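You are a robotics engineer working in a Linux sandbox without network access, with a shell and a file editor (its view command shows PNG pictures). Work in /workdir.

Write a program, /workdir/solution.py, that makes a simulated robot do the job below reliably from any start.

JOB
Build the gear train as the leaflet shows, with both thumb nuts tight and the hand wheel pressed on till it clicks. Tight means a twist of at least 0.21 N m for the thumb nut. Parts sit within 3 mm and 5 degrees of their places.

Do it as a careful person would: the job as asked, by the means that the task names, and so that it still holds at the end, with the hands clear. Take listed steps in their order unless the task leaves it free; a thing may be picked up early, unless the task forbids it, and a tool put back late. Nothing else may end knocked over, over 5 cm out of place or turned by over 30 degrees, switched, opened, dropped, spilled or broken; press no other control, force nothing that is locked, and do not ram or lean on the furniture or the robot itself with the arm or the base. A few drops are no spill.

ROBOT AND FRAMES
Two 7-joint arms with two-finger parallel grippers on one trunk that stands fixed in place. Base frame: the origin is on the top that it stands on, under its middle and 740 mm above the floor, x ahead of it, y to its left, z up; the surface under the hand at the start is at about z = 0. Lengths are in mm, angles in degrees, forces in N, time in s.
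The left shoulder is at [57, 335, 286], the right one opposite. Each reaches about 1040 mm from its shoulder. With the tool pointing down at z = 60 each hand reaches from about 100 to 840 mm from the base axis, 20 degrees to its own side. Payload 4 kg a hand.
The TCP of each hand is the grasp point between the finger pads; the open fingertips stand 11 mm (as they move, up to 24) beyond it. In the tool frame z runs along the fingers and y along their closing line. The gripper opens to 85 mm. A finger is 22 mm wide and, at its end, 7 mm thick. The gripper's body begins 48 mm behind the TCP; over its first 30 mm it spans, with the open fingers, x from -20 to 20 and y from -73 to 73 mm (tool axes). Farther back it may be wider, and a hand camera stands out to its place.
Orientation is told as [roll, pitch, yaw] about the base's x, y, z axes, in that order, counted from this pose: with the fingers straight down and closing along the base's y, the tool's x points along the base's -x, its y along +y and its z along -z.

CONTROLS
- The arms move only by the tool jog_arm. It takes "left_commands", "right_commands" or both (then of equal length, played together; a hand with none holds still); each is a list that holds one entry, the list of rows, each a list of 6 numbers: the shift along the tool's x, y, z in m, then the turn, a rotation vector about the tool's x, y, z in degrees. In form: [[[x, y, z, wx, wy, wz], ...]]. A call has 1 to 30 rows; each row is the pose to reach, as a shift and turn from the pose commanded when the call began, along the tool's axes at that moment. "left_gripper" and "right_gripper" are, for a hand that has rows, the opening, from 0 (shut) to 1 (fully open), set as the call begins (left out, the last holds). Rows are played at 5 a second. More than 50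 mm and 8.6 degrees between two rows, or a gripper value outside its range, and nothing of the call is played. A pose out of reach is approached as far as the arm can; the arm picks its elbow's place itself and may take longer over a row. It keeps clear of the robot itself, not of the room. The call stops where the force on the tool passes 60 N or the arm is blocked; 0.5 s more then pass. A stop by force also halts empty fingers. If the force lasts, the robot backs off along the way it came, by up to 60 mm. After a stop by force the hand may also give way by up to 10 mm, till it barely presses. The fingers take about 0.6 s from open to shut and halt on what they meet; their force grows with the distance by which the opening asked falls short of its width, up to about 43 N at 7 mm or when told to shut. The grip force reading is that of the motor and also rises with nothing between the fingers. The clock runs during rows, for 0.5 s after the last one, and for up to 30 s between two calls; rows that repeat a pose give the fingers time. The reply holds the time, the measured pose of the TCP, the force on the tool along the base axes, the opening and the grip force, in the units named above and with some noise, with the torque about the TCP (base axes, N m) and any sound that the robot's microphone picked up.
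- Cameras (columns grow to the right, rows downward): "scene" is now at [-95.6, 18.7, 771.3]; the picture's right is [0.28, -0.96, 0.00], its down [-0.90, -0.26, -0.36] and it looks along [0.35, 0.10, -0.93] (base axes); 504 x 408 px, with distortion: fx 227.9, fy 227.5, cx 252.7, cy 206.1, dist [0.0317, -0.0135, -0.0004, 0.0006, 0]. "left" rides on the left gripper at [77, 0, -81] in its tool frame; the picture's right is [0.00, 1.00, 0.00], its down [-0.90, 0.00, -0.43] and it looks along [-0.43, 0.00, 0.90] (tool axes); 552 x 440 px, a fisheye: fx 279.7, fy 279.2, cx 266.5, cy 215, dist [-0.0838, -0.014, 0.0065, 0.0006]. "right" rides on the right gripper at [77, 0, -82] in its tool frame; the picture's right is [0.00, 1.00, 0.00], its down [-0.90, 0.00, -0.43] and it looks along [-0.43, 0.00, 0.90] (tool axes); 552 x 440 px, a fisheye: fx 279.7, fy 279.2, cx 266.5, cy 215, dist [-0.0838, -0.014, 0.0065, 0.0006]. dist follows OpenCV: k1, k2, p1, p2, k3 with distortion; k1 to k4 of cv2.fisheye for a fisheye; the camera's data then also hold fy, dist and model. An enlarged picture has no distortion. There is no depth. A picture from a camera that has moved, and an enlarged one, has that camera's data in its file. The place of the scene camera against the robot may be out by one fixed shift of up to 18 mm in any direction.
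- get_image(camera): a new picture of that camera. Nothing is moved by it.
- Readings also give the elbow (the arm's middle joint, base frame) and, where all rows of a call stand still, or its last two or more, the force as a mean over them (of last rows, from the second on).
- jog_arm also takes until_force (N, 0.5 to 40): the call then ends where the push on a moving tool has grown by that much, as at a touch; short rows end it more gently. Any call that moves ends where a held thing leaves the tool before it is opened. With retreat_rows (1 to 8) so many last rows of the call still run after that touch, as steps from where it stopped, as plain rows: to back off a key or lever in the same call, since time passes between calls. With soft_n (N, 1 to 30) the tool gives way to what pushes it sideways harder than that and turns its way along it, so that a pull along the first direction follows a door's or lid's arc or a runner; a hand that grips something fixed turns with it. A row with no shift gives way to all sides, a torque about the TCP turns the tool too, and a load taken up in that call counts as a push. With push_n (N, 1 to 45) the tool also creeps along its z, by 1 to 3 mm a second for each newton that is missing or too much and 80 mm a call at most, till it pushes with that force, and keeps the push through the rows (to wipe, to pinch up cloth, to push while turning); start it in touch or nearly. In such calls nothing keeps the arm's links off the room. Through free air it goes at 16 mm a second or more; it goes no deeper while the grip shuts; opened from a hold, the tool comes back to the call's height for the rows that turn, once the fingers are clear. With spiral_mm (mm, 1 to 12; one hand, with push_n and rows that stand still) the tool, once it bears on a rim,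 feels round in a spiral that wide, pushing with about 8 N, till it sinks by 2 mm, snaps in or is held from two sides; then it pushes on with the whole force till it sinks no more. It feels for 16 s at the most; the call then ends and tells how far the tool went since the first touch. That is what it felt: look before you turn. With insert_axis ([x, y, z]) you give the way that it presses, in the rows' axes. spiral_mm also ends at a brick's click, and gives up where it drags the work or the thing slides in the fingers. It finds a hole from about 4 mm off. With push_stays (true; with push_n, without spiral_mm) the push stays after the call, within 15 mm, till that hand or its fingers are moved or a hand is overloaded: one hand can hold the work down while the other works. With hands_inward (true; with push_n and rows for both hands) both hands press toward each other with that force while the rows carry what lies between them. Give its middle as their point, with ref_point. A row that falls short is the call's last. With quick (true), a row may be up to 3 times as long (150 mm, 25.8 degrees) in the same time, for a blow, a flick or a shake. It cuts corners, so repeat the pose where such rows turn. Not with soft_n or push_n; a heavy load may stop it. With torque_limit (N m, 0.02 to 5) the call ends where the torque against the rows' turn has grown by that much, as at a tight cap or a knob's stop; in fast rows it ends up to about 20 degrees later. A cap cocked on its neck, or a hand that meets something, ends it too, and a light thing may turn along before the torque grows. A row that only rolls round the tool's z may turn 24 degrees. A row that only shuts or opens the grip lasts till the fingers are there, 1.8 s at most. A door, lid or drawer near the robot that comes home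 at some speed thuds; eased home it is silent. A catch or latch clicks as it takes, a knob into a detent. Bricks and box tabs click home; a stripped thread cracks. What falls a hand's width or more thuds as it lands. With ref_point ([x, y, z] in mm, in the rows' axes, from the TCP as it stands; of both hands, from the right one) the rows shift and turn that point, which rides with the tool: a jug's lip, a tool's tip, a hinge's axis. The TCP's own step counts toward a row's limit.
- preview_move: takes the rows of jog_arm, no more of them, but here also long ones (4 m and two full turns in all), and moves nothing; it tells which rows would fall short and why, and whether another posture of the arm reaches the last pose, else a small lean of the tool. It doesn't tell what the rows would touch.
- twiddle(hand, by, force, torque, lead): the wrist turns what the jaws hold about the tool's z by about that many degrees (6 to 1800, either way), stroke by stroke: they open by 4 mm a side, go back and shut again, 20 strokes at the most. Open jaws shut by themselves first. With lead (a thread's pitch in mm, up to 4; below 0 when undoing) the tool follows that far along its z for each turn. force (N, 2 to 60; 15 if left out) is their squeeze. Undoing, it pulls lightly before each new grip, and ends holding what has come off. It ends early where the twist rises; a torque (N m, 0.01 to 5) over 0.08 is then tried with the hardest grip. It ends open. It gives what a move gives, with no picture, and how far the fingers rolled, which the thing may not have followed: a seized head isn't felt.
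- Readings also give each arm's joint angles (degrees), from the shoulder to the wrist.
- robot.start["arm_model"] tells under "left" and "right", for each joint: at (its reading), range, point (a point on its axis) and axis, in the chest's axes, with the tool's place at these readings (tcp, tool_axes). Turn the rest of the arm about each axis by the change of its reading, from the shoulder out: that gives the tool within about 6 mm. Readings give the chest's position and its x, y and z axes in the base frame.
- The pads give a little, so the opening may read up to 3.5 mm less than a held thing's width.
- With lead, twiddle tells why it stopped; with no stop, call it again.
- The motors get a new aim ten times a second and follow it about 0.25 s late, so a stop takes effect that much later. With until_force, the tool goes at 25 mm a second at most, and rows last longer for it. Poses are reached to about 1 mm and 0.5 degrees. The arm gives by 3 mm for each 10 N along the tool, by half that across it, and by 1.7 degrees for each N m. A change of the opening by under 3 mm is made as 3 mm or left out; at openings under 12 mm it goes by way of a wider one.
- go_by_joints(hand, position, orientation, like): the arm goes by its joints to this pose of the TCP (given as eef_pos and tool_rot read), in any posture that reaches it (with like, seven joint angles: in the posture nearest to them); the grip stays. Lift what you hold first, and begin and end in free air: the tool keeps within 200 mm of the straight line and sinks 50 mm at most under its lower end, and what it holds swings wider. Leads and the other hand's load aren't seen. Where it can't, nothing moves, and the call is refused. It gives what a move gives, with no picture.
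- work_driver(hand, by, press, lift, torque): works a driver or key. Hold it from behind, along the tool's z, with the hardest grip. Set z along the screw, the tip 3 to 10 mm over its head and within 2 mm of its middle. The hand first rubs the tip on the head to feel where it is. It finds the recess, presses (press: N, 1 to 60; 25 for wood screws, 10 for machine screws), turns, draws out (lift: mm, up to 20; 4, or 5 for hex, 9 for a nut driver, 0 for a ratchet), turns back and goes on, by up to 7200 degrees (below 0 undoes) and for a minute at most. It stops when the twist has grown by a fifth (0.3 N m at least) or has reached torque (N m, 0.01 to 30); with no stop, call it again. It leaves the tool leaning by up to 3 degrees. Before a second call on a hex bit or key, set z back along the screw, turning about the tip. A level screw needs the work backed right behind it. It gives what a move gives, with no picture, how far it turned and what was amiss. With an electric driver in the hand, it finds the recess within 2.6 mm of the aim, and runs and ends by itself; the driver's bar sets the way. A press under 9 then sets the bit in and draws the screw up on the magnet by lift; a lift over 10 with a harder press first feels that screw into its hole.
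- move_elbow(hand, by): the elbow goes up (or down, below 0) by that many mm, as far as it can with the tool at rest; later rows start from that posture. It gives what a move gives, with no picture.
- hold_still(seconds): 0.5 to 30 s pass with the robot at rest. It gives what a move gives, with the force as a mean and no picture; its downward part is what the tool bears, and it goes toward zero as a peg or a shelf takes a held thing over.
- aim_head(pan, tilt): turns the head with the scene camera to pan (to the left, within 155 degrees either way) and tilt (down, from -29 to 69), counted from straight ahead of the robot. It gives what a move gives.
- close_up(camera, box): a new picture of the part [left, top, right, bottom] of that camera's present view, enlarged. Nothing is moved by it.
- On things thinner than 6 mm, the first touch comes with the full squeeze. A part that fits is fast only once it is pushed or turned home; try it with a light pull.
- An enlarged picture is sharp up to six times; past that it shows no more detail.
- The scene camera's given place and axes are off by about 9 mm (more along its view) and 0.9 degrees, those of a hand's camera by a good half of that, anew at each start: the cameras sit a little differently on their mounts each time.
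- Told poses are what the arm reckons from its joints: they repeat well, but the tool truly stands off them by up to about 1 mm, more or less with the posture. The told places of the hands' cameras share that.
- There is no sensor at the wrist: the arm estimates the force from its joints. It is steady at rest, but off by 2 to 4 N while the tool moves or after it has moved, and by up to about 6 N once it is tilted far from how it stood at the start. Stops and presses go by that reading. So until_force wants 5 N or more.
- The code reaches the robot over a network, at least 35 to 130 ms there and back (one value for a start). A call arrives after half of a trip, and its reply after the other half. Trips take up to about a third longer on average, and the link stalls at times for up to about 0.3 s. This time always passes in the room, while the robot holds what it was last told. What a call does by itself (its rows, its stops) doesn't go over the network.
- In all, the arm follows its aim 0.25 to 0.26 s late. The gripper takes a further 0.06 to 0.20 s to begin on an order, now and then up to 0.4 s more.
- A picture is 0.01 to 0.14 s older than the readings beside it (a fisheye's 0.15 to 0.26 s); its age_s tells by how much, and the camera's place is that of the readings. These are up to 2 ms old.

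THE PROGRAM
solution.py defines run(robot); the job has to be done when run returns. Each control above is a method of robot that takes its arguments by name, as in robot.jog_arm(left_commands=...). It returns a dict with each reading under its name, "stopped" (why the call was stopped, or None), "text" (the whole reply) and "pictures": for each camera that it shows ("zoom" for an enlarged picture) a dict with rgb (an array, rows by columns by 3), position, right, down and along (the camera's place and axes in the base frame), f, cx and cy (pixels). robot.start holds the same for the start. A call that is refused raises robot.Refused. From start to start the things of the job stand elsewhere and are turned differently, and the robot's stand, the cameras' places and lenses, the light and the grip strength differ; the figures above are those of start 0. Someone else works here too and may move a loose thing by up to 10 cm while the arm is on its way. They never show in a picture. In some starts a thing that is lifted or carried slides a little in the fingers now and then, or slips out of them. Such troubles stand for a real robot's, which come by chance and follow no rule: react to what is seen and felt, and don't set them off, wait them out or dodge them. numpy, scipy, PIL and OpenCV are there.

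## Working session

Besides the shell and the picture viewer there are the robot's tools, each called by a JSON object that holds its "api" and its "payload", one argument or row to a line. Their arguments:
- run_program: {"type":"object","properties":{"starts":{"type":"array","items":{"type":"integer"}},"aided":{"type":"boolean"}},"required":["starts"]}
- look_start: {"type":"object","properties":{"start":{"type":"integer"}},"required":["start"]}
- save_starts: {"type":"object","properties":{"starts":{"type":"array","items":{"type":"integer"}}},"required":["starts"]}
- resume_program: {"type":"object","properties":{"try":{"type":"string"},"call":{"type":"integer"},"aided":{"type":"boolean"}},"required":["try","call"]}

Start 0 reads:
time: 0.0
left_eef_pos: [469.2, 274.0, 318.2]
left_tool_rot: [0.0, 0.0, -0.1]
left_wrist_force: [0.0, 0.0, 0.0]
left_wrist_torque: [0.0, 0.0, 0.0]
left_gripper_width: 85.2
left_grasp_force: 0.0
left_joint angles: [-30.0, 22.7, -55.1, 86.2, 18.7, 80.8, 154.1]
left_elbow: [193.0, 415.9, 676.1]
right_eef_pos: [373.2, -44.6, 353.0]
right_tool_rot: [0.1, 0.0, -0.1]
right_wrist_force: [0.0, 0.0, 0.0]
right_wrist_torque: [0.0, 0.0, 0.0]
right_gripper_width: 85.2
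right_grasp_force: 0.0
right_joint angles: [43.2, 15.2, 1.6, 80.2, -0.5, 84.6, 138.3]
right_elbow: [144.1, -257.9, 692.3]
chest position: [-0.0, 0.1, 285.8]
chest axes: [[1.0, -0.0002, 0.0], [0.0002, 1.0, 0.0], [0.0, 0.0, 1.0]]
head pan, tilt: [16.2, 68.8]
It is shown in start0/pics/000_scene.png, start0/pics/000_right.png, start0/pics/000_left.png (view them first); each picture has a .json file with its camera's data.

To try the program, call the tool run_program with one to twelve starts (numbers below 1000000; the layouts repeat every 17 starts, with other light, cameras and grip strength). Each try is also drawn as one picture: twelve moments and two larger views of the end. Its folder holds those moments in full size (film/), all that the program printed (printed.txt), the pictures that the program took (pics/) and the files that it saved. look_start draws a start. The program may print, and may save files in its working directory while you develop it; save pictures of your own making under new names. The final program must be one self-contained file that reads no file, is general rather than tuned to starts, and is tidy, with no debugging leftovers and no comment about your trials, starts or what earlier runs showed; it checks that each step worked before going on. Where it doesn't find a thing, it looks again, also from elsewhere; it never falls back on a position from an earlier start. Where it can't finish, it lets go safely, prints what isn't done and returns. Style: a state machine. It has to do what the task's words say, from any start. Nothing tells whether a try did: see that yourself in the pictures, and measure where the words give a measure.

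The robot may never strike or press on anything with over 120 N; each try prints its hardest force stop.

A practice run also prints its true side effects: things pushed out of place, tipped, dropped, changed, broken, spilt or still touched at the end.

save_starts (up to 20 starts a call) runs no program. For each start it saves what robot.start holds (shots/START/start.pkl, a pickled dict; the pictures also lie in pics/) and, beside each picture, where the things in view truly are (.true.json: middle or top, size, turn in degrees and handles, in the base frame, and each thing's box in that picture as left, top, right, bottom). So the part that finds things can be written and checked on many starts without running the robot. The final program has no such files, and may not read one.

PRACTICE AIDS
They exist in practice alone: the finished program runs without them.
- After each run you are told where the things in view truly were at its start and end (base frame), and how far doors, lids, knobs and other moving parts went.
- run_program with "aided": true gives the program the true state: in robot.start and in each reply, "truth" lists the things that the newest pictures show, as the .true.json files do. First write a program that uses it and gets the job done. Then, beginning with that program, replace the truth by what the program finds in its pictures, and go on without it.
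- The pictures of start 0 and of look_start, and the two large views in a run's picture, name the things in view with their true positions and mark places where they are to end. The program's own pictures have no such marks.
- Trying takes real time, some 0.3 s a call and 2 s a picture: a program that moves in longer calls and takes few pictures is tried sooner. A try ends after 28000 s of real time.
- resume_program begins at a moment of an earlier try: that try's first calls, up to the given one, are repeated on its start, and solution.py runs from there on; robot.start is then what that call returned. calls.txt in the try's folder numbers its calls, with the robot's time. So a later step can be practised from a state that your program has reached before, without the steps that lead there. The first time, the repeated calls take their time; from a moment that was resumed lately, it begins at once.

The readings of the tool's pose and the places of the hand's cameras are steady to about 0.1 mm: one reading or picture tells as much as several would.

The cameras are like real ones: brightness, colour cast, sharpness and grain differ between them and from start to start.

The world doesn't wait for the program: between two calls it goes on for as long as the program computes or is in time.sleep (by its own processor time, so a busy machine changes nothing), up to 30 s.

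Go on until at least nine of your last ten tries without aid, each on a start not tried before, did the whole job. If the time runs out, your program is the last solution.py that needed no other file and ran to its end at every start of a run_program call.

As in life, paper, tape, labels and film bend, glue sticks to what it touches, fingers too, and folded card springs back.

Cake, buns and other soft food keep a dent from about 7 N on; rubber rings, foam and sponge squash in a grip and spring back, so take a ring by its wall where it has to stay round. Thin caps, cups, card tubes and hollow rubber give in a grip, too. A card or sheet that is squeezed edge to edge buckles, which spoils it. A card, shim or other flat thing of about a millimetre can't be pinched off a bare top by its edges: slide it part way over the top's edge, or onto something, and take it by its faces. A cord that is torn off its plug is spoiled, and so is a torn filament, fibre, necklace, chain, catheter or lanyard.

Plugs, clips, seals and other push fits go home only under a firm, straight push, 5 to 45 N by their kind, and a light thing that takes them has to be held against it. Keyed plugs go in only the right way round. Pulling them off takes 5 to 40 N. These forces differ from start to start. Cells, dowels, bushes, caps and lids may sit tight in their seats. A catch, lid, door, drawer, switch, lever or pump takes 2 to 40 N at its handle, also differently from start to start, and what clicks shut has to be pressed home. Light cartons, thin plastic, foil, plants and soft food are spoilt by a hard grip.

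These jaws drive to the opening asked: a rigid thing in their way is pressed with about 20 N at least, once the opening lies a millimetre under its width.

```bash
cd /workdir; ls -laR . | head -50; cat start0/pics/*.json; nproc; free -g; python3 -c "import cv2, scipy, numpy; print(cv2.__version__, scipy.__version__, numpy.__version__)"; python3 --version
```

```text
.:
total 16
drwxr-xr-x  4 agent agent 4096 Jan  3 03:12 .
drwxr-xr-x 22 root  root  4096 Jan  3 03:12 ..
drwxr-xr-x  2 agent agent 4096 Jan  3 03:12 pics
drwxr-xr-x  3 agent agent 4096 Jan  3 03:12 start0

./pics:
total 8
drwxr-xr-x 2 agent agent 4096 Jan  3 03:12 .
drwxr-xr-x 4 agent agent 4096 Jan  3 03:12 ..

./start0:
total 12
drwxr-xr-x 3 agent agent 4096 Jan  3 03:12 .
drwxr-xr-x 4 agent agent 4096 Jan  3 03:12 ..
drwxr-xr-x 2 agent agent 4096 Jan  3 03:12 pics

./start0/pics:
total 1092
drwxr-xr-x 2 agent agent   4096 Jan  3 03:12 .
drwxr-xr-x 3 agent agent   4096 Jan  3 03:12 ..
-rw-r--r-- 1 agent agent    269 Jan  1  1970 000_left.json
-rw-r--r-- 1 agent agent 383809 Jan  1  1970 000_left.png
-rw-r--r-- 1 agent agent    267 Jan  1  1970 000_right.json
-rw-r--r-- 1 agent agent 398499 Jan  1  1970 000_right.png
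-rw-r--r-- 1 agent agent    271 Jan  1  1970 000_scene.json
-rw-r--r-- 1 agent agent 308587 Jan  1  1970 000_scene.png
{"position": [393.1, 274.3, 399.9], "right": [0.0028, 1.0, -0.0011], "down": [0.9026, -0.002, 0.4307], "along": [0.4307, -0.0022, -0.9026], "f": 279.7, "cx": 266.5, "cy": 215.0, "fy": 279.2, "dist": [-0.0838, -0.014, 0.0065, 0.0006], "model": "fisheye", "age_s": 0.227}{"position": [296.2, -44.5, 432.8], "right": [0.003, 1.0, 0.0018], "down": [0.9031, -0.0034, 0.4295], "along": [0.4295, 0.0003, -0.9031], "f": 279.7, "cx": 266.5, "cy": 215.0, "fy": 279.2, "dist": [-0.0838, -0.014, 0.0065, 0.0006], "model": "fisheye", "age_s": 0.228}{"position": [-95.6, 18.7, 771.3], "right": [0.278, -0.9606, 0.0], "down": [-0.8953, -0.2591, -0.3624], "along": [0.3481, 0.1007, -0.932], "f": 227.9, "cx": 252.7, "cy": 206.1, "fy": 227.5, "dist": [0.0317, -0.0135, -0.0004, 0.0006, 0], "model": "radial", "age_s": 0.031}2
               total        used        free      shared  buff/cache   available
Mem:               3           0           3           0           0           3
Swap:              0           0           0
4.12.0 1.16.1 2.3.5
Python 3.13.15
```

View /workdir/start0/pics/000_scene.png

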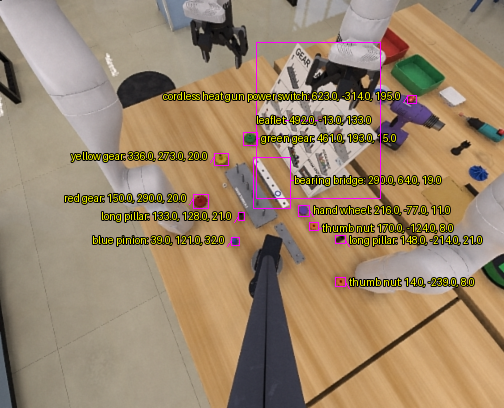

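View /workdir/start0/pics/000_right.png

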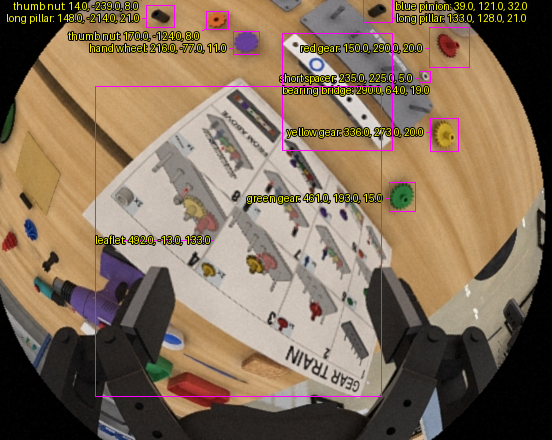

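View /workdir/start0/pics/000_left.png

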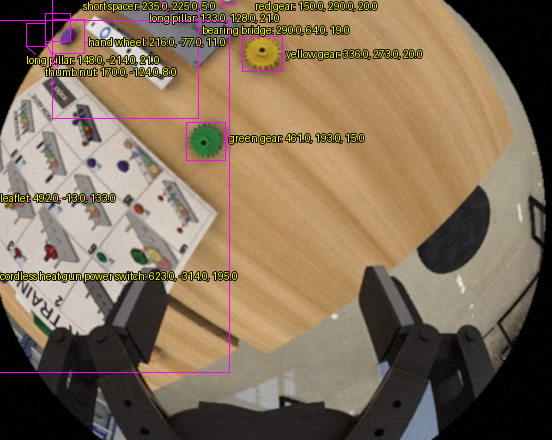

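{"api": "save_starts", "payload": {
  "starts": [0,1,2,3,4,5,6,7,8,9,10,11,12,13,14,15,16]
}}

```text
shots/0: start.pkl, pics/000_scene.true.json, pics/000_right.true.json, pics/000_left.true.json
shots/1: start.pkl, pics/000_scene.true.json, pics/000_right.true.json, pics/000_left.true.json
shots/2: start.pkl, pics/000_scene.true.json, pics/000_right.true.json, pics/000_left.true.json
shots/3: start.pkl, pics/000_scene.true.json, pics/000_right.true.json, pics/000_left.true.json
shots/4: start.pkl, pics/000_scene.true.json, pics/000_right.true.json, pics/000_left.true.json
shots/5: start.pkl, pics/000_scene.true.json, pics/000_right.true.json, pics/000_left.true.json
shots/6: start.pkl, pics/000_scene.true.json, pics/000_right.true.json, pics/000_left.true.json
shots/7: start.pkl, pics/000_scene.true.json, pics/000_right.true.json, pics/000_left.true.json
shots/8: start.pkl, pics/000_scene.true.json, pics/000_right.true.json, pics/000_left.true.json
shots/9: start.pkl, pics/000_scene.true.json, pics/000_right.true.json, pics/000_left.true.json
shots/10: start.pkl, pics/000_scene.true.json, pics/000_right.true.json, pics/000_left.true.json
shots/11: start.pkl, pics/000_scene.true.json, pics/000_right.true.json, pics/000_left.true.json
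shots/12: start.pkl, pics/000_scene.true.json, pics/000_right.true.json, pics/000_left.true.json
shots/13: start.pkl, pics/000_scene.true.json, pics/000_right.true.json, pics/000_left.true.json
shots/14: start.pkl, pics/000_scene.true.json, pics/000_right.true.json, pics/000_left.true.json
shots/15: start.pkl, pics/000_scene.true.json, pics/000_right.true.json, pics/000_left.true.json
shots/16: start.pkl, pics/000_scene.true.json, pics/000_right.true.json, pics/000_left.true.json
```

```bash
cd /workdir; ls -la shots/0 shots/0/pics; cat shots/0/pics/000_scene.true.json; echo; python3 -c "
import pickle
d=pickle.load(open('shots/0/start.pkl','rb'))
for k,v in d.items():
    if k=='pictures':
        for c,p in v.items():
            print(c,{a:(b if a!='rgb' else b.shape) for a,b in p.items()})
    else: print(k,':',v)
"
```

```text
shots/0:
total 2044
drwxr-xr-x  3 agent agent    4096 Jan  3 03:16 .
drwxr-xr-x 19 agent agent    4096 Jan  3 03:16 ..
drwxr-xr-x  2 agent agent    4096 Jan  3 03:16 pics
-rw-r--r--  1 agent agent 2079204 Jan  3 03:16 start.pkl

shots/0/pics:
total 1104
drwxr-xr-x 2 agent agent   4096 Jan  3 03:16 .
drwxr-xr-x 3 agent agent   4096 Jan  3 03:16 ..
-rw-r--r-- 1 agent agent    269 Jan  1  1970 000_left.json
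-rw-r--r-- 1 agent agent 387337 Jan  1  1970 000_left.png
-rw-r--r-- 1 agent agent   2197 Jan  1  1970 000_left.true.json
-rw-r--r-- 1 agent agent    267 Jan  1  1970 000_right.json
-rw-r--r-- 1 agent agent 401372 Jan  1  1970 000_right.png
-rw-r--r-- 1 agent agent   2231 Jan  1  1970 000_right.true.json
-rw-r--r-- 1 agent agent    271 Jan  1  1970 000_scene.json
-rw-r--r-- 1 agent agent 306724 Jan  1  1970 000_scene.png
-rw-r--r-- 1 agent agent   2245 Jan  1  1970 000_scene.true.json
{"time_s": 0.0, "things": [{"name": "red gear", "centre": [150.0, 290.0, 20.0], "size": [52.0, 52.0, 40.0], "yaw": -40.0, "tilt": 0, "foot_top_z": [0.0, 40.0], "box": [193, 194, 208, 208]}, {"name": "yellow gear", "centre": [336.0, 273.0, 20.0], "size": [52.0, 52.0, 40.0], "yaw": 40.0, "tilt": 0, "foot_top_z": [0.0, 40.0], "box": [214, 153, 228, 165]}, {"name": "green gear", "centre": [461.0, 193.0, 15.0], "size": [52.0, 52.0, 30.0], "yaw": 94.0, "tilt": 0, "foot_top_z": [0.0, 30.0], "box": [243, 132, 257, 145]}, {"name": "short spacer", "centre": [235.0, 225.0, 5.0], "size": [15.0, 15.0, 10.0], "yaw": -158.0, "tilt": 0, "foot_top_z": [0.0, 10.0]}, {"name": "blue pinion", "centre": [39.0, 121.0, 32.0], "size": [28.0, 27.0, 64.0], "yaw": 21.0, "tilt": 0, "foot_top_z": [0.0, 64.0], "box": [231, 237, 239, 245]}, {"name": "long pillar", "centre": [133.0, 128.0, 21.0], "size": [18.0, 18.0, 43.0], "yaw": 23.0, "tilt": 0, "foot_top_z": [0.0, 43.0], "box": [238, 212, 244, 220]}, {"name": "long pillar", "centre": [148.0, -214.0, 21.0], "size": [18.0, 18.0, 43.0], "yaw": 141.0, "tilt": 0, "foot_top_z": [0.0, 43.0], "box": [335, 235, 345, 243]}, {"name": "bearing bridge", "centre": [290.0, 64.0, 19.0], "size": [224.0, 26.0, 6.0], "yaw": -135.0, "tilt": 0, "foot_top_z": [16.0, 22.0], "box": [253, 157,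 290, 208]}, {"name": "thumb nut", "centre": [170.0, -124.0, 8.0], "size": [28.0, 27.0, 15.0], "yaw": -27.0, "tilt": 0, "foot_top_z": [0.0, 15.0], "box": [309, 222, 318, 230]}, {"name": "thumb nut", "centre": [14.0, -239.0, 8.0], "size": [28.0, 27.0, 15.0], "yaw": -17.0, "tilt": 0, "foot_top_z": [0.0, 15.0], "box": [335, 277, 345, 286]}, {"name": "hand wheel", "centre": [216.0, -77.0, 11.0], "size": [35.0, 35.0, 22.0], "yaw": -32.0, "tilt": 0, "foot_top_z": [0.0, 22.0], "box": [298, 205, 309, 216]}, {"name": "leaflet", "centre": [492.0, -13.0, 133.0], "size": [420.0, 193.0, 265.0], "yaw": -136.0, "tilt": 0, "foot_top_z": [0.0, 265.0], "box": [256, 42, 380, 198]}, {"name": "cordless heat gun power switch", "centre": [623.0, -314.0, 195.0], "handles": [[623.0, -314.0, 198.0]], "moves": "turns", "axis": [0.42, 0.91, 0.0], "pivot": [624.0, -314.0, 193.0], "now": -12.0, "shut_open": [-12.0, 12.0], "box": [407, 95, 416, 103]}]}
stopped : None
text : time: 0.0
left_eef_pos: [469.2, 274.0, 318.2]
left_tool_rot: [0.0, 0.0, -0.1]
left_wrist_force: [0.0, 0.0, 0.0]
left_wrist_torque: [0.0, 0.0, 0.0]
left_gripper_width: 85.2
left_grasp_force: 0.0
left_joint angles: [-30.0, 22.7, -55.1, 86.2, 18.7, 80.8, 154.1]
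left_elbow: [193.0, 415.9, 676.1]
right_eef_pos: [373.2, -44.6, 353.0]
right_tool_rot: [0.1, 0.0, -0.1]
right_wrist_force: [0.0, 0.0, 0.0]
right_wrist_torque: [0.0, 0.0, 0.0]
right_gripper_width: 85.2
right_grasp_force: 0.0
right_joint angles: [43.2, 15.2, 1.6, 80.2, -0.5, 84.6, 138.3]
right_elbow: [144.1, -257.9, 692.3]
chest position: [-0.0, 0.1, 285.8]
chest axes: [[1.0, -0.0002, 0.0], [0.0002, 1.0, 0.0], [0.0, 0.0, 1.0]]
head pan, tilt: [16.2, 68.8]
time : 0.0
left_eef_pos : [469.2, 274.0, 318.2]
left_tool_rot : [0.0, 0.0, -0.1]
left_wrist_force : [0.0, 0.0, 0.0]
left_wrist_torque : [0.0, 0.0, 0.0]
left_gripper_width : 85.2
left_grasp_force : 0.0
left_joint angles : [-30.0, 22.7, -55.1, 86.2, 18.7, 80.8, 154.1]
left_elbow : [193.0, 415.9, 676.1]
right_eef_pos : [373.2, -44.6, 353.0]
right_tool_rot : [0.1, 0.0, -0.1]
right_wrist_force : [0.0, 0.0, 0.0]
right_wrist_torque : [0.0, 0.0, 0.0]
right_gripper_width : 85.2
right_grasp_force : 0.0
right_joint angles : [43.2, 15.2, 1.6, 80.2, -0.5, 84.6, 138.3]
right_elbow : [144.1, -257.9, 692.3]
chest position : [-0.0, 0.1, 285.8]
chest axes : [[1.0, -0.0002, 0.0], [0.0002, 1.0, 0.0], [0.0, 0.0, 1.0]]
head pan, tilt : [16.2, 68.8]
scene {'position': array([-95.6,  18.7, 771.3]), 'right': array([ 0.278 , -0.9606,  0.    ]), 'down': array([-0.8953, -0.2591, -0.3624]), 'along': array([ 0.3481,  0.1007, -0.932 ]), 'f': 227.9, 'cx': 252.7, 'cy': 206.1, 'fy': 227.5, 'dist': array([ 0.0317, -0.0135, -0.0004,  0.0006,  0.    ]), 'model': 'radial', 'age_s': 0.031, 'rgb': (408, 504, 3)}
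right {'position': array([296.2, -44.5, 432.8]), 'right': array([0.003 , 1.    , 0.0018]), 'down': array([ 0.9031, -0.0034,  0.4295]), 'along': array([ 4.295e-01,  3.000e-04, -9.031e-01]), 'f': 279.7, 'cx': 266.5, 'cy': 215.0, 'fy': 279.2, 'dist': array([-0.0838, -0.014 ,  0.0065,  0.0006]), 'model': 'fisheye', 'age_s': 0.228, 'rgb': (440, 552, 3)}
left {'position': array([393.1, 274.3, 399.9]), 'right': array([ 0.0028,  1.    , -0.0011]), 'down': array([ 0.9026, -0.002 ,  0.4307]), 'along': array([ 0.4307, -0.0022, -0.9026]), 'f': 279.7, 'cx': 266.5, 'cy': 215.0, 'fy': 279.2, 'dist': array([-0.0838, -0.014 ,  0.0065,  0.0006]), 'model': 'fisheye', 'age_s': 0.227, 'rgb': (440, 552, 3)}
arm_model : {'left': {'at': [-29.96, 22.74, -55.07, 86.16, 18.71, 80.8, 154.07], 'range': [[-175.0, 175.0], [-126.0, 126.0], [-175.0, 175.0], [2.0, 145.0], [-175.0, 175.0], [-117.0, 117.0], [-175.0, 175.0]], 'point': [[60.0, 330.0, -128.3], [57.3, 334.7, 0.0], [124.6, 380.8, 194.1], [192.7, 415.8, 390.1], [375.3, 320.1, 359.0], [469.2, 274.1, 342.1], [469.2, 273.8, 174.7]], 'axis': [[0.0, 0.0, -1.0], [-0.4994, 0.8664, 0.0], [0.3349, 0.1931, 0.9223], [0.3691, 0.8737, -0.3169], [0.8874, -0.4327, -0.1591], [0.4382, 0.8989, -0.0003], [0.0005, -0.0006, -1.0]], 'slides': [False, False, False, False, False, False, False], 'tcp': [469.3, 273.8, 32.6], 'tool_axes': [[-1.0, 0.0011, -0.0005], [0.0011, 1.0, -0.0006], [0.0005, -0.0006, -1.0]]}, 'right': {'at': [43.22, 15.18, 1.57, 80.16, -0.53, 84.61, 138.25], 'range': [[-175.0, 175.0], [-126.0, 126.0], [-175.0, 175.0], [2.0, 145.0], [-175.0, 175.0], [-117.0, 117.0], [-175.0, 175.0]], 'point': [[60.0, -330.0, -128.3], [63.7, -333.9, 0.0], [108.2, -300.8, 203.1], [144.1, -258.4, 406.1], [294.9, -115.6, 386.7], [373.5, -45.4, 376.8], [373.3, -44.9, 209.4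]], 'axis': [[0.0, 0.0, 1.0], [-0.6848, 0.7287, 0.0], [-0.1908, -0.1793, -0.9651], [-0.6653, 0.7465, -0.0072], [-0.7438, -0.662, 0.0929], [-0.6647, 0.7471, 0.0021], [0.0007, -0.0022, 1.0]], 'slides': [False, False, False, False, False, False, False], 'tcp': [373.2, -44.6, 67.3], 'tool_axes': [[-1.0, 0.0015, 0.0007], [0.0015, 1.0, 0.0022], [-0.0007, 0.0022, -1.0]]}}
```

```bash
cd /workdir; mkdir -p work; cat > work/mont.py <<'E'
import sys, cv2, numpy as np
def montage(files, out, cols=3, scale=1.0, labels=None):
    ims=[cv2.imread(f) if isinstance(f,str) else f for f in files]
    ims=[cv2.resize(i,None,fx=scale,fy=scale,interpolation=cv2.INTER_CUBIC if scale>1 else cv2.INTER_AREA) for i in ims]
    h=max(i.shape[0] for i in ims); w=max(i.shape[1] for i in ims)
    rows=(len(ims)+cols-1)//cols
    M=np.zeros((rows*h,cols*w,3),np.uint8)
    for k,i in enumerate(ims):
        i=i.copy()
        lab=labels[k] if labels else (files[k].split('/')[-1] if isinstance(files[k],str) else str(k))
        cv2.putText(i,lab,(3,14),0,0.5,(0,0,0),3);cv2.putText(i,lab,(3,14),0,0.5,(255,255,255),1)
        M[(k//cols)*h:(k//cols)*h+i.shape[0],(k%cols)*w:(k%cols)*w+i.shape[1]]=i
    cv2.imwrite(out,M)
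if __name__=='__main__':
    montage(sys.argv[4:],sys.argv[1],int(sys.argv[2]),float(sys.argv[3]))
E
python3 - <<'E'
import sys; sys.path.insert(0,'work')
from mont import montage
montage([f'shots/{i}/pics/000_scene.png' for i in range(9)],'work/m1.png',3,1.0,[str(i) for i in range(9)])
montage([f'shots/{i}/pics/000_scene.png' for i in range(9,17)],'work/m2.png',3,1.0,[str(i) for i in range(9,17)])
import json,glob,pickle
for i in range(17):
    seen={}
    for f in glob.glob(f'shots/{i}/pics/*.true.json'):
        for t in json.load(open(f))['things']:
            seen[(t['name'],tuple(t['centre']))]=t
    d=pickle.load(open(f'shots/{i}/start.pkl','rb'))
    print('---',i,d['left_eef_pos'],d['right_eef_pos'],d['head pan, tilt'],d['chest position'])
    print('; '.join(f"{k[0]} {[int(x) for x in k[1]]} y{t.get('yaw')}" for k,t in sorted(seen.items())))
E
```

```text
--- 0 [469.2, 274.0, 318.2] [373.2, -44.6, 353.0] [16.2, 68.8] [-0.0, 0.1, 285.8]
bearing bridge [290, 64, 19] y-135.0; blue pinion [39, 121, 32] y21.0; cordless heat gun power switch [623, -314, 195] yNone; green gear [461, 193, 15] y94.0; hand wheel [216, -77, 11] y-32.0; leaflet [492, -13, 133] y-136.0; long pillar [133, 128, 21] y23.0; long pillar [148, -214, 21] y141.0; red gear [150, 290, 20] y-40.0; short spacer [235, 225, 5] y-158.0; thumb nut [14, -239, 8] y-17.0; thumb nut [170, -124, 8] y-27.0; yellow gear [336, 273, 20] y40.0
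--- 1 [449.4, 305.4, 342.8] [372.1, -54.9, 331.2] [16.6, 62.7] [-0.0, 0.0, 286.0]
bearing bridge [361, 64, 19] y-135.0; blue pinion [376, -7, 32] y-30.0; cordless heat gun power switch [694, -314, 195] yNone; green gear [424, 358, 15] y123.0; hand wheel [262, -93, 11] y-70.0; leaflet [504, -63, 133] y-135.0; long pillar [135, 141, 21] y-15.0; long pillar [167, -178, 21] y56.0; red gear [496, 290, 20] y-148.0; short spacer [582, 302, 5] y52.0; thumb nut [42, 65, 8] y-146.0; thumb nut [217, -140, 8] y106.0; yellow gear [187, 225, 20] y69.0
--- 2 [490.2, 391.1, 279.9] [374.7, -42.1, 323.7] [9.4, 63.7] [0.0, -0.0, 285.7]
bearing bridge [325, 28, 19] y-135.0; blue pinion [245, 154, 32] y101.0; cordless heat gun power switch [659, -350, 195] yNone; green gear [157, 196, 15] y-157.0; hand wheel [171, -191, 11] y143.0; leaflet [465, -104, 133] y-133.0; long pillar [89, -19, 21] y-178.0; long pillar [113, 118, 21] y18.0; red gear [514, 227, 20] y-25.0; short spacer [314, 353, 5] y136.0; thumb nut [212, -99, 8] y50.0; thumb nut [308, -58, 8] y-179.0; yellow gear [401, 408, 20] y-168.0
--- 3 [404.1, 475.0, 282.7] [375.9, 16.4, 374.4] [28.1, 68.8] [0.1, 0.0, 285.8]
bearing bridge [310, 200, 19] y-90.0; blue pinion [373, 96, 32] y-89.0; green gear [227, 460, 15] y-154.0; hand wheel [171, -153, 11] y-86.0; leaflet [510, 215, 133] y-89.0; long pillar [354, 305, 21] y-85.0; long pillar [357, 140, 21] y-163.0; pliers [748, 401, 18] y90.0; red gear [330, 368, 20] y-55.0; short spacer [138, 327, 5] y-103.0; thumb nut [48, 201, 8] y-26.0; thumb nut [322, 5, 8] y-163.0; yellow gear [243, 577, 20] y-163.0
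--- 4 [459.8, -7.2, 376.2] [435.0, -614.2, 270.8] [-19.1, 67.5] [-0.1, 0.1, 285.8]
bearing bridge [361, -134, 19] y-45.0; blue pinion [181, -183, 32] y-146.0; cordless heat gun power switch [738, 199, 195] yNone; green gear [197, -17, 15] y115.0; hand wheel [579, -322, 11] y165.0; leaflet [501, 6, 133] y-45.0; long pillar [342, -377, 21] y58.0; long pillar [518, -190, 21] y-30.0; red gear [162, -274, 20] y-42.0; short spacer [26, -138, 5] y18.0; thumb nut [411, -451, 8] y109.0; thumb nut [451, -156, 8] y-128.0; yellow gear [89, 84, 20] y-88.0
--- 5 [543.3, 10.3, 288.9] [461.0, -425.0, 327.5] [-6.7, 62.6] [0.1, -0.1, 285.8]
bearing bridge [361, -64, 19] y-45.0; blue pinion [494, -470, 32] y149.0; cordless heat gun [779, 251, 99] y-25.0; cordless heat gun power switch [738, 270, 195] yNone; green gear [180, 93, 15] y11.0; hand wheel [246, -221, 11] y92.0; leaflet [540, 28, 133] y-44.0; long pillar [461, -84, 21] y92.0; long pillar [526, -210, 21] y-161.0; red gear [225, 259, 20] y138.0; short spacer [188, -6, 5] y22.0; thumb nut [289, -270, 8] y-140.0; thumb nut [497, -135, 8] y6.0; yellow gear [111, 8, 20] y-75.0
--- 6 [458.5, -35.6, 376.1] [396.8, -542.3, 375.2] [-19.5, 64.2] [-0.1, 0.0, 285.8]
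bearing bridge [361, -134, 19] y-45.0; blue pinion [419, -112, 32] y53.0; cordless heat gun power switch [738, 199, 195] yNone; green gear [112, -138, 15] y133.0; hand wheel [445, -514, 11] y26.0; leaflet [501, 6, 133] y-45.0; long pillar [287, -352, 21] y14.0; long pillar [502, -244, 21] y163.0; red gear [170, 12, 20] y-139.0; short spacer [295, 3, 5] y40.0; thumb nut [198, -261, 8] y-158.0; thumb nut [376, -324, 8] y-39.0; yellow gear [136, 109, 20] y-8.0
--- 7 [412.6, 354.1, 304.9] [456.0, -58.4, 284.1] [-3.8, 66.8] [-0.0, 0.2, 285.8]
bearing bridge [361, 64, 19] y-135.0; blue pinion [2, -109, 32] y-71.0; cordless heat gun [675, -355, 99] y-115.0; cordless heat gun power switch [694, -314, 195] yNone; green gear [321, 301, 15] y-167.0; hand wheel [209, -179, 11] y-114.0; leaflet [508, -68, 133] y-134.0; long pillar [227, -84, 21] y13.0; long pillar [381, 2, 21] y-177.0; red gear [462, 255, 20] y-41.0; short spacer [576, 302, 5] y-73.0; thumb nut [111, 112, 8] y-78.0; thumb nut [233, 228, 8] y-50.0; yellow gear [167, 189, 20] y-60.0
--- 8 [441.0, 317.9, 344.0] [373.6, -44.1, 305.6] [11.7, 60.9] [0.1, 0.1, 285.7]
bearing bridge [361, 64, 19] y-135.0; blue pinion [208, 150, 32] y-31.0; cordless heat gun power switch [694, -314, 195] yNone; green gear [164, 104, 15] y132.0; hand wheel [30, -206, 11] y131.0; leaflet [506, -79, 133] y-136.0; long pillar [26, -81, 21] y120.0; long pillar [131, 26, 21] y-67.0; red gear [467, 246, 20] y-90.0; short spacer [649, 197, 5] y16.0; thumb nut [241, -138, 8] y-116.0; thumb nut [290, -89, 8] y-94.0; yellow gear [352, 276, 20] y71.0
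--- 9 [450.3, 306.3, 346.8] [373.4, -44.0, 292.6] [-5.8, 65.5] [0.1, 0.0, 286.0]
bearing bridge [290, -7, 19] y-135.0; blue pinion [179, 160, 32] y38.0; cordless heat gun power switch [623, -385, 195] yNone; green gear [477, 246, 15] y128.0; hand wheel [64, 62, 11] y-118.0; leaflet [436, -129, 133] y-133.0; long pillar [185, -149, 21] y96.0; long pillar [272, -106, 21] y-38.0; red gear [158, 223, 20] y-38.0; short spacer [289, 264, 5] y56.0; thumb nut [-3, -268, 8] y-29.0; thumb nut [148, -239, 8] y-17.0; yellow gear [384, 184, 20] y23.0
--- 10 [461.4, 408.1, 292.3] [375.0, -31.0, 322.1] [18.6, 62.9] [-0.1, 0.0, 285.8]
bearing bridge [361, 64, 19] y-135.0; blue pinion [136, 41, 32] y164.0; cordless heat gun power switch [694, -314, 195] yNone; green gear [238, 407, 15] y-33.0; hand wheel [199, -107, 11] y41.0; leaflet [501, -77, 133] y-135.0; long pillar [18, -114, 21] y17.0; long pillar [437, 53, 21] y-146.0; red gear [502, 298, 20] y93.0; short spacer [498, 159, 5] y54.0; thumb nut [87, -27, 8] y71.0; thumb nut [254, -81, 8] y-105.0; yellow gear [233, 219, 20] y-130.0
--- 11 [409.6, 475.1, 326.2] [376.3, -13.2, 334.7] [12.7, 68.8] [-0.1, -0.0, 285.7]
bearing bridge [361, 64, 19] y-135.0; blue pinion [43, -180, 32] y-162.0; green gear [313, 367, 15] y-124.0; hand wheel [98, 98, 11] y-178.0; leaflet [514, -68, 133] y-134.0; long pillar [184, -25, 27] y-92.0; long pillar [258, 217, 21] y-69.0; red gear [122, 182, 20] y4.0; short spacer [400, 30, 5] y129.0; thumb nut [263, -201, 8] y24.0; thumb nut [365, -15, 8] y-70.0; yellow gear [198, 262, 20] y-30.0
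--- 12 [388.5, 381.6, 297.8] [375.5, 23.0, 272.1] [33.1, 65.1] [0.1, 0.0, 285.7]
bearing bridge [361, 64, 19] y-135.0; blue pinion [187, 177, 32] y-10.0; green gear [258, 262, 15] y114.0; hand wheel [113, -3, 11] y-171.0; leaflet [501, -77, 133] y-135.0; long pillar [102, 121, 21] y4.0; long pillar [366, -14, 21] y-68.0; red gear [421, 345, 20] y-49.0; short spacer [423, 266, 5] y136.0; thumb nut [283, -65, 8] y-13.0; thumb nut [432, 49, 8] y48.0; yellow gear [459, 427, 20] y-180.0
--- 13 [440.0, 319.2, 344.3] [450.7, -92.2, 298.9] [11.2, 68.8] [-0.1, 0.1, 285.8]
bearing bridge [361, 64, 19] y-135.0; blue pinion [107, -203, 32] y-163.0; cordless heat gun [675, -355, 99] y-115.0; cordless heat gun power switch [694, -314, 195] yNone; green gear [425, 261, 15] y136.0; hand wheel [196, 163, 11] y-32.0; leaflet [417, -105, 133] y-137.0; long pillar [144, -152, 21] y-119.0; long pillar [267, -60, 21] y31.0; red gear [413, 397, 20] y-112.0; short spacer [497, 238, 5] y-7.0; thumb nut [123, 34, 8] y-50.0; thumb nut [226, -97, 8] y-119.0; yellow gear [524, 175, 20] y-134.0
--- 14 [439.0, 447.8, 330.2] [376.6, 11.4, 309.1] [6.7, 62.8] [-0.0, 0.1, 285.8]
bearing bridge [361, 64, 19] y-135.0; blue pinion [77, 104, 32] y-127.0; green gear [451, 285, 15] y-26.0; hand wheel [269, -77, 11] y170.0; leaflet [494, -91, 133] y-134.0; long pillar [105, -154, 21] y-116.0; long pillar [205, 167, 21] y-168.0; red gear [148, 284, 20] y40.0; short spacer [467, 170, 5] y-113.0; thumb nut [126, 176, 8] y-88.0; thumb nut [268, 229, 8] y89.0; yellow gear [565, 216, 20] y8.0
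--- 15 [441.6, 317.4, 347.8] [449.8, -94.5, 291.1] [-3.5, 63.0] [-0.1, 0.1, 285.7]
bearing bridge [361, 64, 19] y-135.0; blue pinion [66, -150, 32] y-94.0; cordless heat gun [675, -355, 99] y-115.0; cordless heat gun power switch [694, -314, 195] yNone; green gear [599, 300, 15] y-91.0; hand wheel [372, -14, 11] y-2.0; leaflet [501, -77, 133] y-135.0; long pillar [181, 141, 21] y-37.0; long pillar [270, -132, 21] y-97.0; red gear [486, 226, 20] y-88.0; short spacer [296, 254, 5] y-107.0; thumb nut [113, 32, 8] y52.0; thumb nut [250, -74, 8] y78.0; yellow gear [237, 183, 20] y30.0
--- 16 [407.9, 476.0, 369.8] [375.1, 32.3, 291.3] [9.7, 63.1] [0.0, 0.1, 285.8]
bearing bridge [361, 134, 19] y-135.0; blue pinion [84, 133, 32] y-97.0; cordless heat gun power switch [694, -243, 195] yNone; green gear [499, 444, 15] y156.0; hand wheel [56, -108, 11] y80.0; leaflet [485, -27, 133] y-136.0; long pillar [187, -160, 21] y135.0; long pillar [481, 156, 21] y-33.0; red gear [636, 251, 20] y-102.0; short spacer [290, 376, 5] y7.0; thumb nut [177, 253, 8] y148.0; thumb nut [235, -35, 8] y49.0; yellow gear [438, 333, 20] y-88.0
```

View /workdir/work/m1.png

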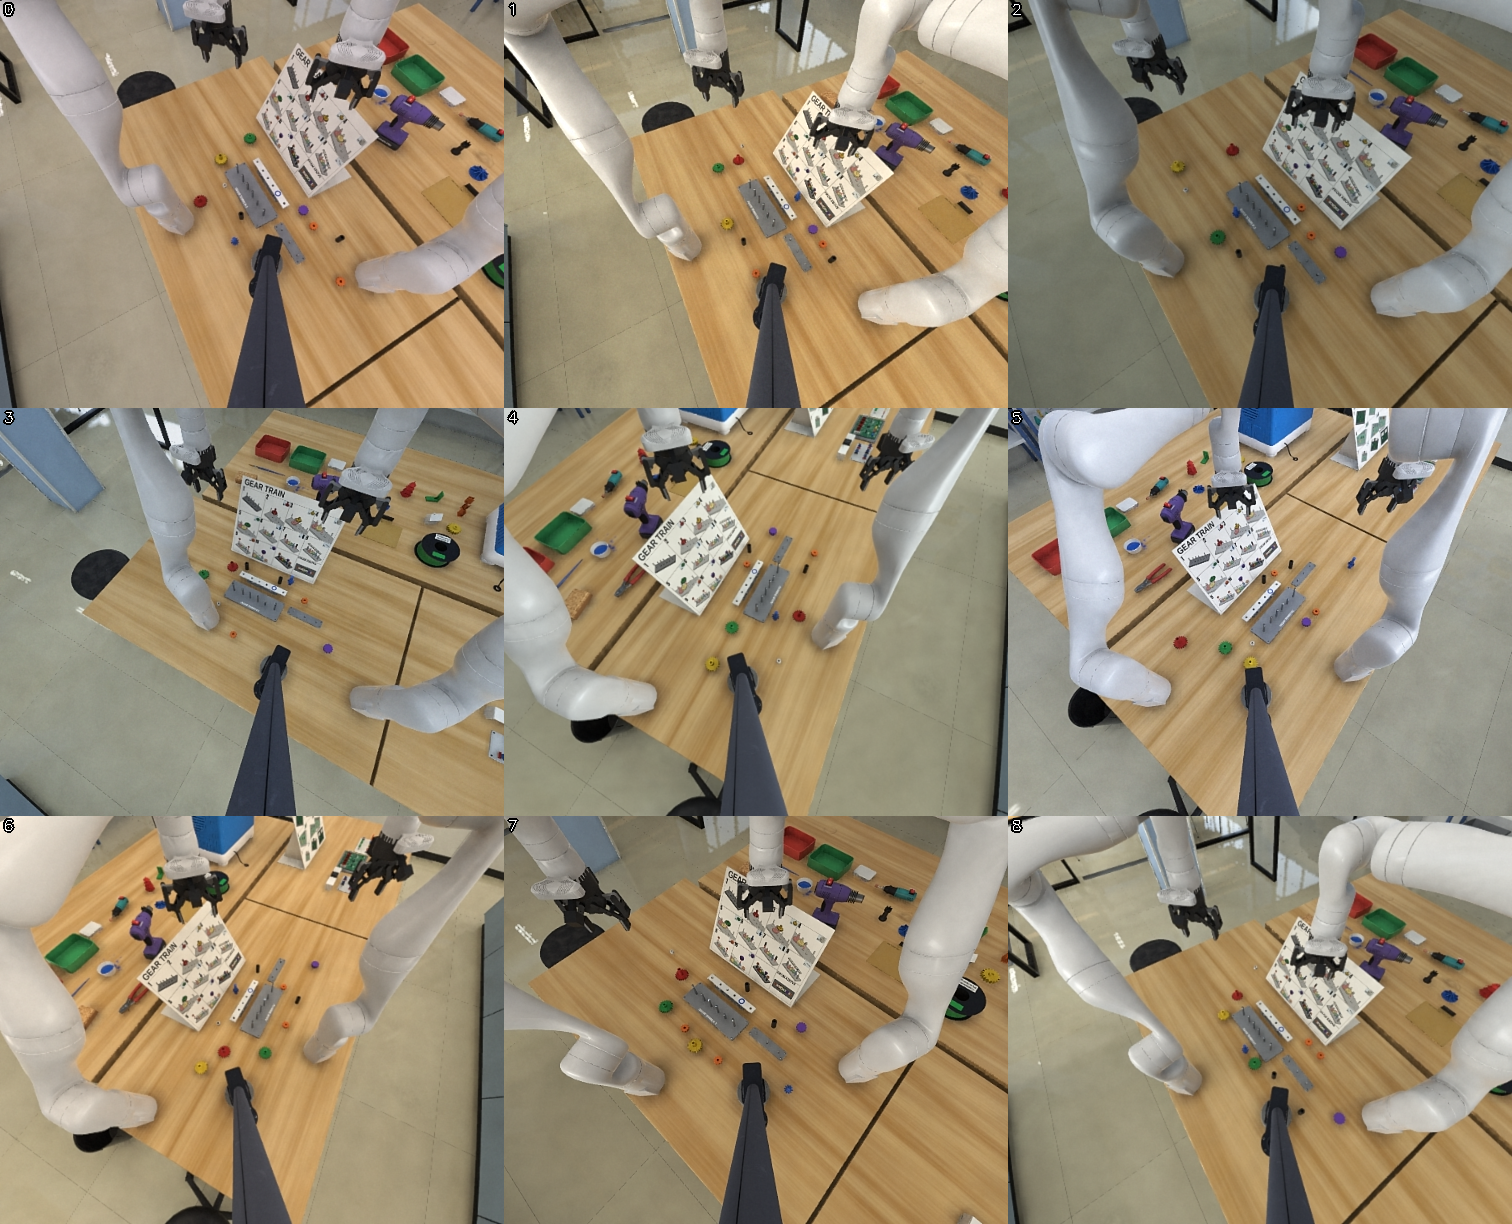

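View /workdir/work/m2.png

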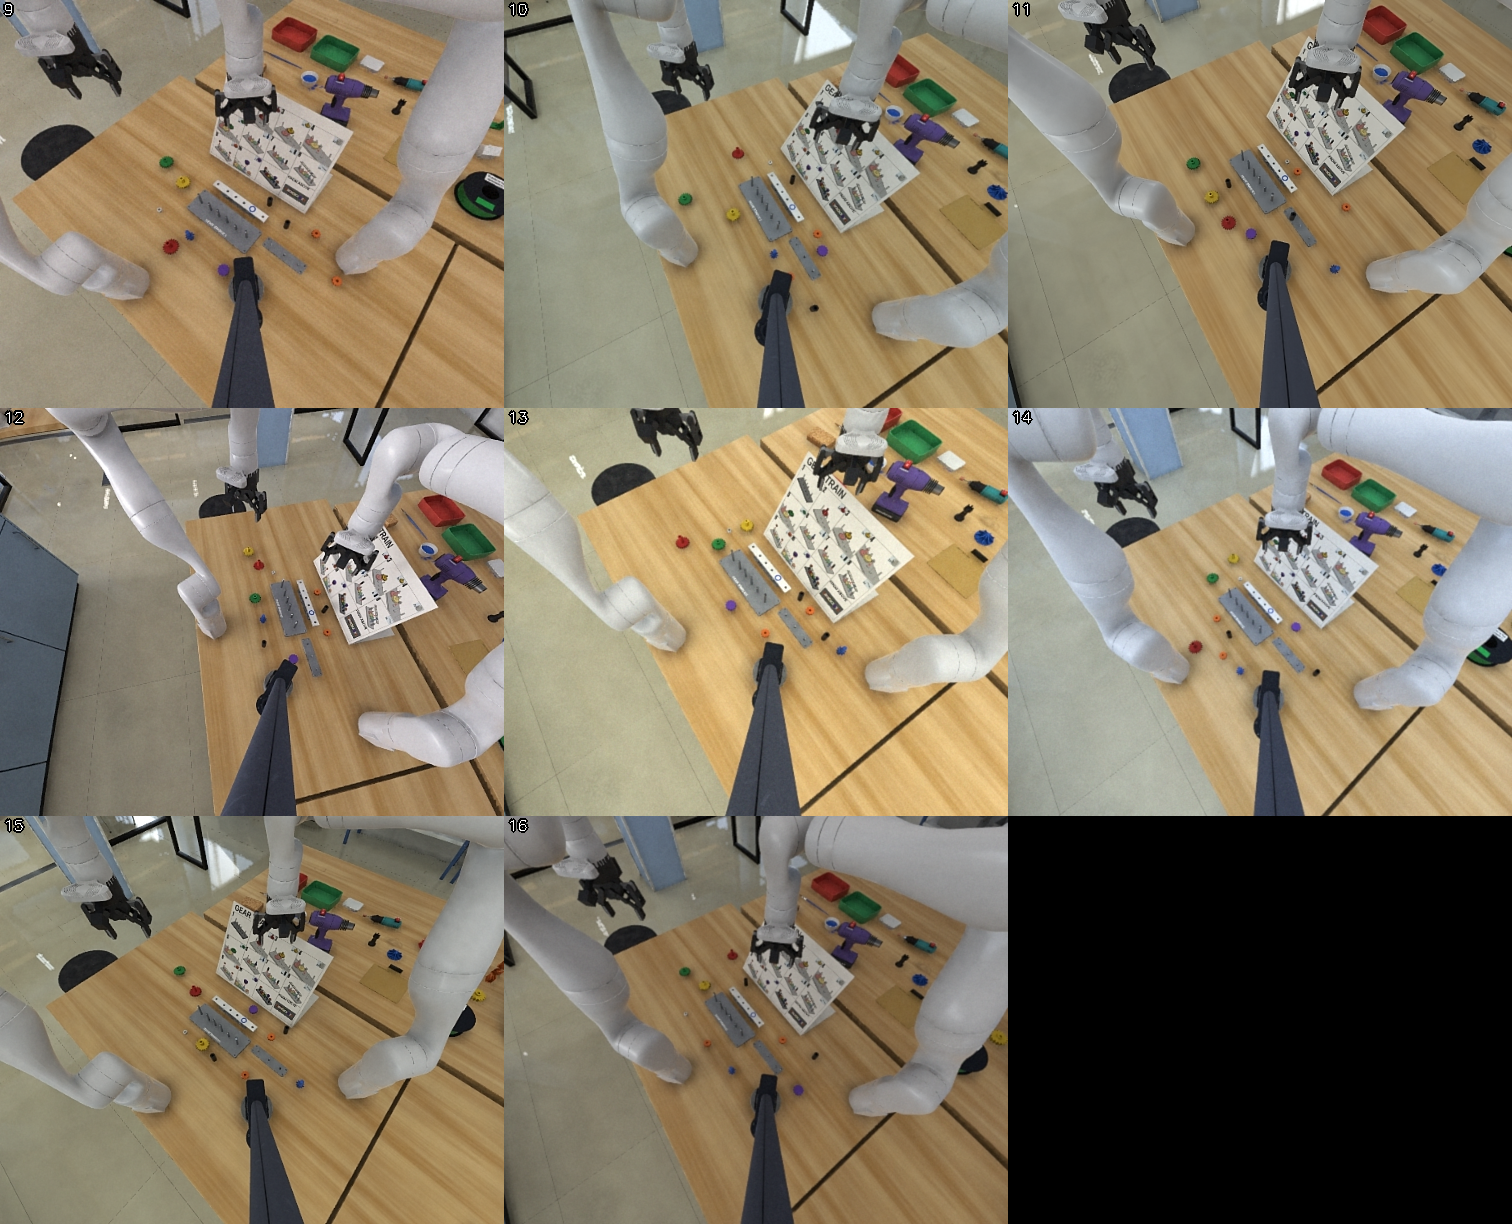

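```bash
cd /workdir; cat > solution.py <<'E'
import numpy as np, pickle
def run(robot):
    print([m for m in dir(robot) if not m.startswith('_')])
    r = robot.close_up(camera='scene', box=[225,60,345,180])
    print(r['text']); print({k:(v if k!='rgb' else v.shape) for k,v in r['pictures']['zoom'].items()})
    r = robot.close_up(camera='scene', box=[215,160,335,230])
    r = robot.go_by_joints(hand='right', position=[200,-350,350], orientation=[0,0,0])
    print(r['text'])
    r = robot.go_by_joints(hand='left', position=[260,200,300], orientation=[0,-40,0])
    print(r['text'])
    r = robot.get_image(camera='left')
    print(r['text'])
    r = robot.close_up(camera='left', box=[100,50,450,330])
    print(r['text']); print({k:(v if k!='rgb' else v.shape) for k,v in r['pictures']['zoom'].items()})
    r = robot.get_image(camera='scene')
    r = robot.jog_arm(left_commands=[[[0,0,-0.01,0,0,0]]])
    print(r['text']); print(r.keys(), r['pictures'].keys())
    print(r.get('truth'))
E
```

```text
(no output)
```

{"api": "run_program", "payload": {
  "starts": [3],
  "aided": true
}}

```text
start 3: the program ran to its end; ended at 9 s after 8 calls; force stops 0; side effects: none; picture: runs/002_start3/film.png
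truly, at the start (base frame, mm): red gear middle [330.0, 368.0, 20.0], turned -55.0 degrees; yellow gear middle [243.0, 577.0, 20.0], turned -163.0 degrees; green gear middle [227.0, 460.0, 15.0], turned -154.0 degrees; short spacer middle [138.0, 327.0, 5.0], turned -103.0 degrees; blue pinion middle [373.0, 96.0, 32.0], turned -89.0 degrees; long pillar middle [354.0, 305.0, 21.0], turned -85.0 degrees; long pillar middle [357.0, 140.0, 21.0], turned -163.0 degrees; bearing bridge middle [310.0, 200.0, 19.0], turned -90.0 degrees; thumb nut middle [48.0, 201.0, 8.0], turned -26.0 degrees; thumb nut middle [322.0, 5.0, 8.0], turned -163.0 degrees; hand wheel middle [171.0, -153.0, 11.0], turned -86.0 degrees; leaflet middle [510.0, 215.0, 133.0], turned -89.0 degrees; pliers middle [748.0, 401.0, 18.0], turned 90.0 degrees
truly, at the end (base frame, mm): red gear middle [330.0, 368.0, 20.0], turned -55.0 degrees; yellow gear middle [243.0, 577.0, 20.0], turned -163.0 degrees; green gear middle [227.0, 460.0, 15.0], turned -154.0 degrees; short spacer middle [138.0, 327.0, 5.0], turned -103.0 degrees; blue pinion middle [373.0, 96.0, 32.0], turned -89.0 degrees; long pillar middle [354.0, 305.0, 21.0], turned -85.0 degrees; long pillar middle [357.0, 140.0, 21.0], turned -163.0 degrees; bearing bridge middle [310.0, 200.0, 19.0], turned -90.0 degrees; thumb nut middle [48.0, 201.0, 8.0], turned -26.0 degrees; thumb nut middle [322.0, 5.0, 8.0], turned -163.0 degrees; hand wheel middle [171.0, -153.0, 11.0], turned -86.0 degrees; leaflet middle [510.0, 215.0, 133.0], turned -89.0 degrees
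t_wrist_torque: [0.21, 0.12, 0.1]
right_gripper_width: 85.1
right_grasp_force: 0.0
right_joint angles: [57.2, -33.4, 27.1, 116.8, 14.6, 93.6, 146.8]
right_elbow: [-58.8, -525.9, 638.8]
left joints allow a turn about the tool's z of: [360.0, -20.0]
chest position: [0.1, 0.0, 285.8]
chest axes: [[1.0, 0.0, 0.0], [0.0, 1.0, 0.0], [0.0, 0.0, 1.0]]
head pan, tilt: [28.1, 68.8]
dict_keys(['stopped', 'text', 'time', 'left_eef_pos', 'left_tool_rot', 'left_wrist_force', 'left_wrist_torque', 'left_gripper_width', 'left_grasp_force', 'left_joint angles', 'left_elbow', 'right_eef_pos', 'right_tool_rot', 'right_wrist_force', 'right_wrist_torque', 'right_gripper_width', 'right_grasp_force', 'right_joint angles', 'right_elbow', "left joints allow a turn about the tool's z of", 'chest position', 'chest axes', 'head pan, tilt', 'truth', 'pictures']) dict_keys([])
[{'name': 'red gear', 'centre': [330.0, 368.0, 20.0], 'size': [52.0, 52.0, 40.0], 'yaw': -55.0, 'tilt': 0, 'foot_top_z': [0.0, 40.0]}, {'name': 'yellow gear', 'centre': [243.0, 577.0, 20.0], 'size': [52.0, 52.0, 40.0], 'yaw': -163.0, 'tilt': 0, 'foot_top_z': [0.0, 40.0]}, {'name': 'green gear', 'centre': [227.0, 460.0, 15.0], 'size': [52.0, 52.0, 30.0], 'yaw': -154.0, 'tilt': 0, 'foot_top_z': [0.0, 30.0]}, {'name': 'short spacer', 'centre': [138.0, 327.0, 5.0], 'size': [15.0, 15.0, 10.0], 'yaw': -103.0, 'tilt': 0, 'foot_top_z': [0.0, 10.0]}, {'name': 'blue pinion', 'centre': [373.0, 96.0, 32.0], 'size': [28.0, 27.0, 64.0], 'yaw': -89.0, 'tilt': 0, 'foot_top_z': [0.0, 64.0]}, {'name': 'long pillar', 'centre': [354.0, 305.0, 21.0], 'size': [18.0, 18.0, 43.0], 'yaw': -85.0, 'tilt': 0, 'foot_top_z': [0.0, 43.0]}, {'name': 'long pillar', 'centre': [357.0, 140.0, 21.0], 'size': [18.0, 18.0, 43.0], 'yaw': -163.0, 'tilt': 0, 'foot_top_z':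 [0.0, 43.0]}, {'name': 'bearing bridge', 'centre': [310.0, 200.0, 19.0], 'size': [224.0, 26.0, 6.0], 'yaw': -90.0, 'tilt': 0, 'foot_top_z': [16.0, 22.0]}, {'name': 'thumb nut', 'centre': [48.0, 201.0, 8.0], 'size': [28.0, 27.0, 15.0], 'yaw': -26.0, 'tilt': 0, 'foot_top_z': [0.0, 15.0]}, {'name': 'thumb nut', 'centre': [322.0, 5.0, 8.0], 'size': [28.0, 27.0, 15.0], 'yaw': -163.0, 'tilt': 0, 'foot_top_z': [0.0, 15.0]}, {'name': 'hand wheel', 'centre': [171.0, -153.0, 11.0], 'size': [35.0, 35.0, 22.0], 'yaw': -86.0, 'tilt': 0, 'foot_top_z': [0.0, 22.0]}, {'name': 'leaflet', 'centre': [510.0, 215.0, 133.0], 'size': [420.0, 193.0, 265.0], 'yaw': -89.0, 'tilt': 0, 'foot_top_z': [0.0, 265.0]}]
```

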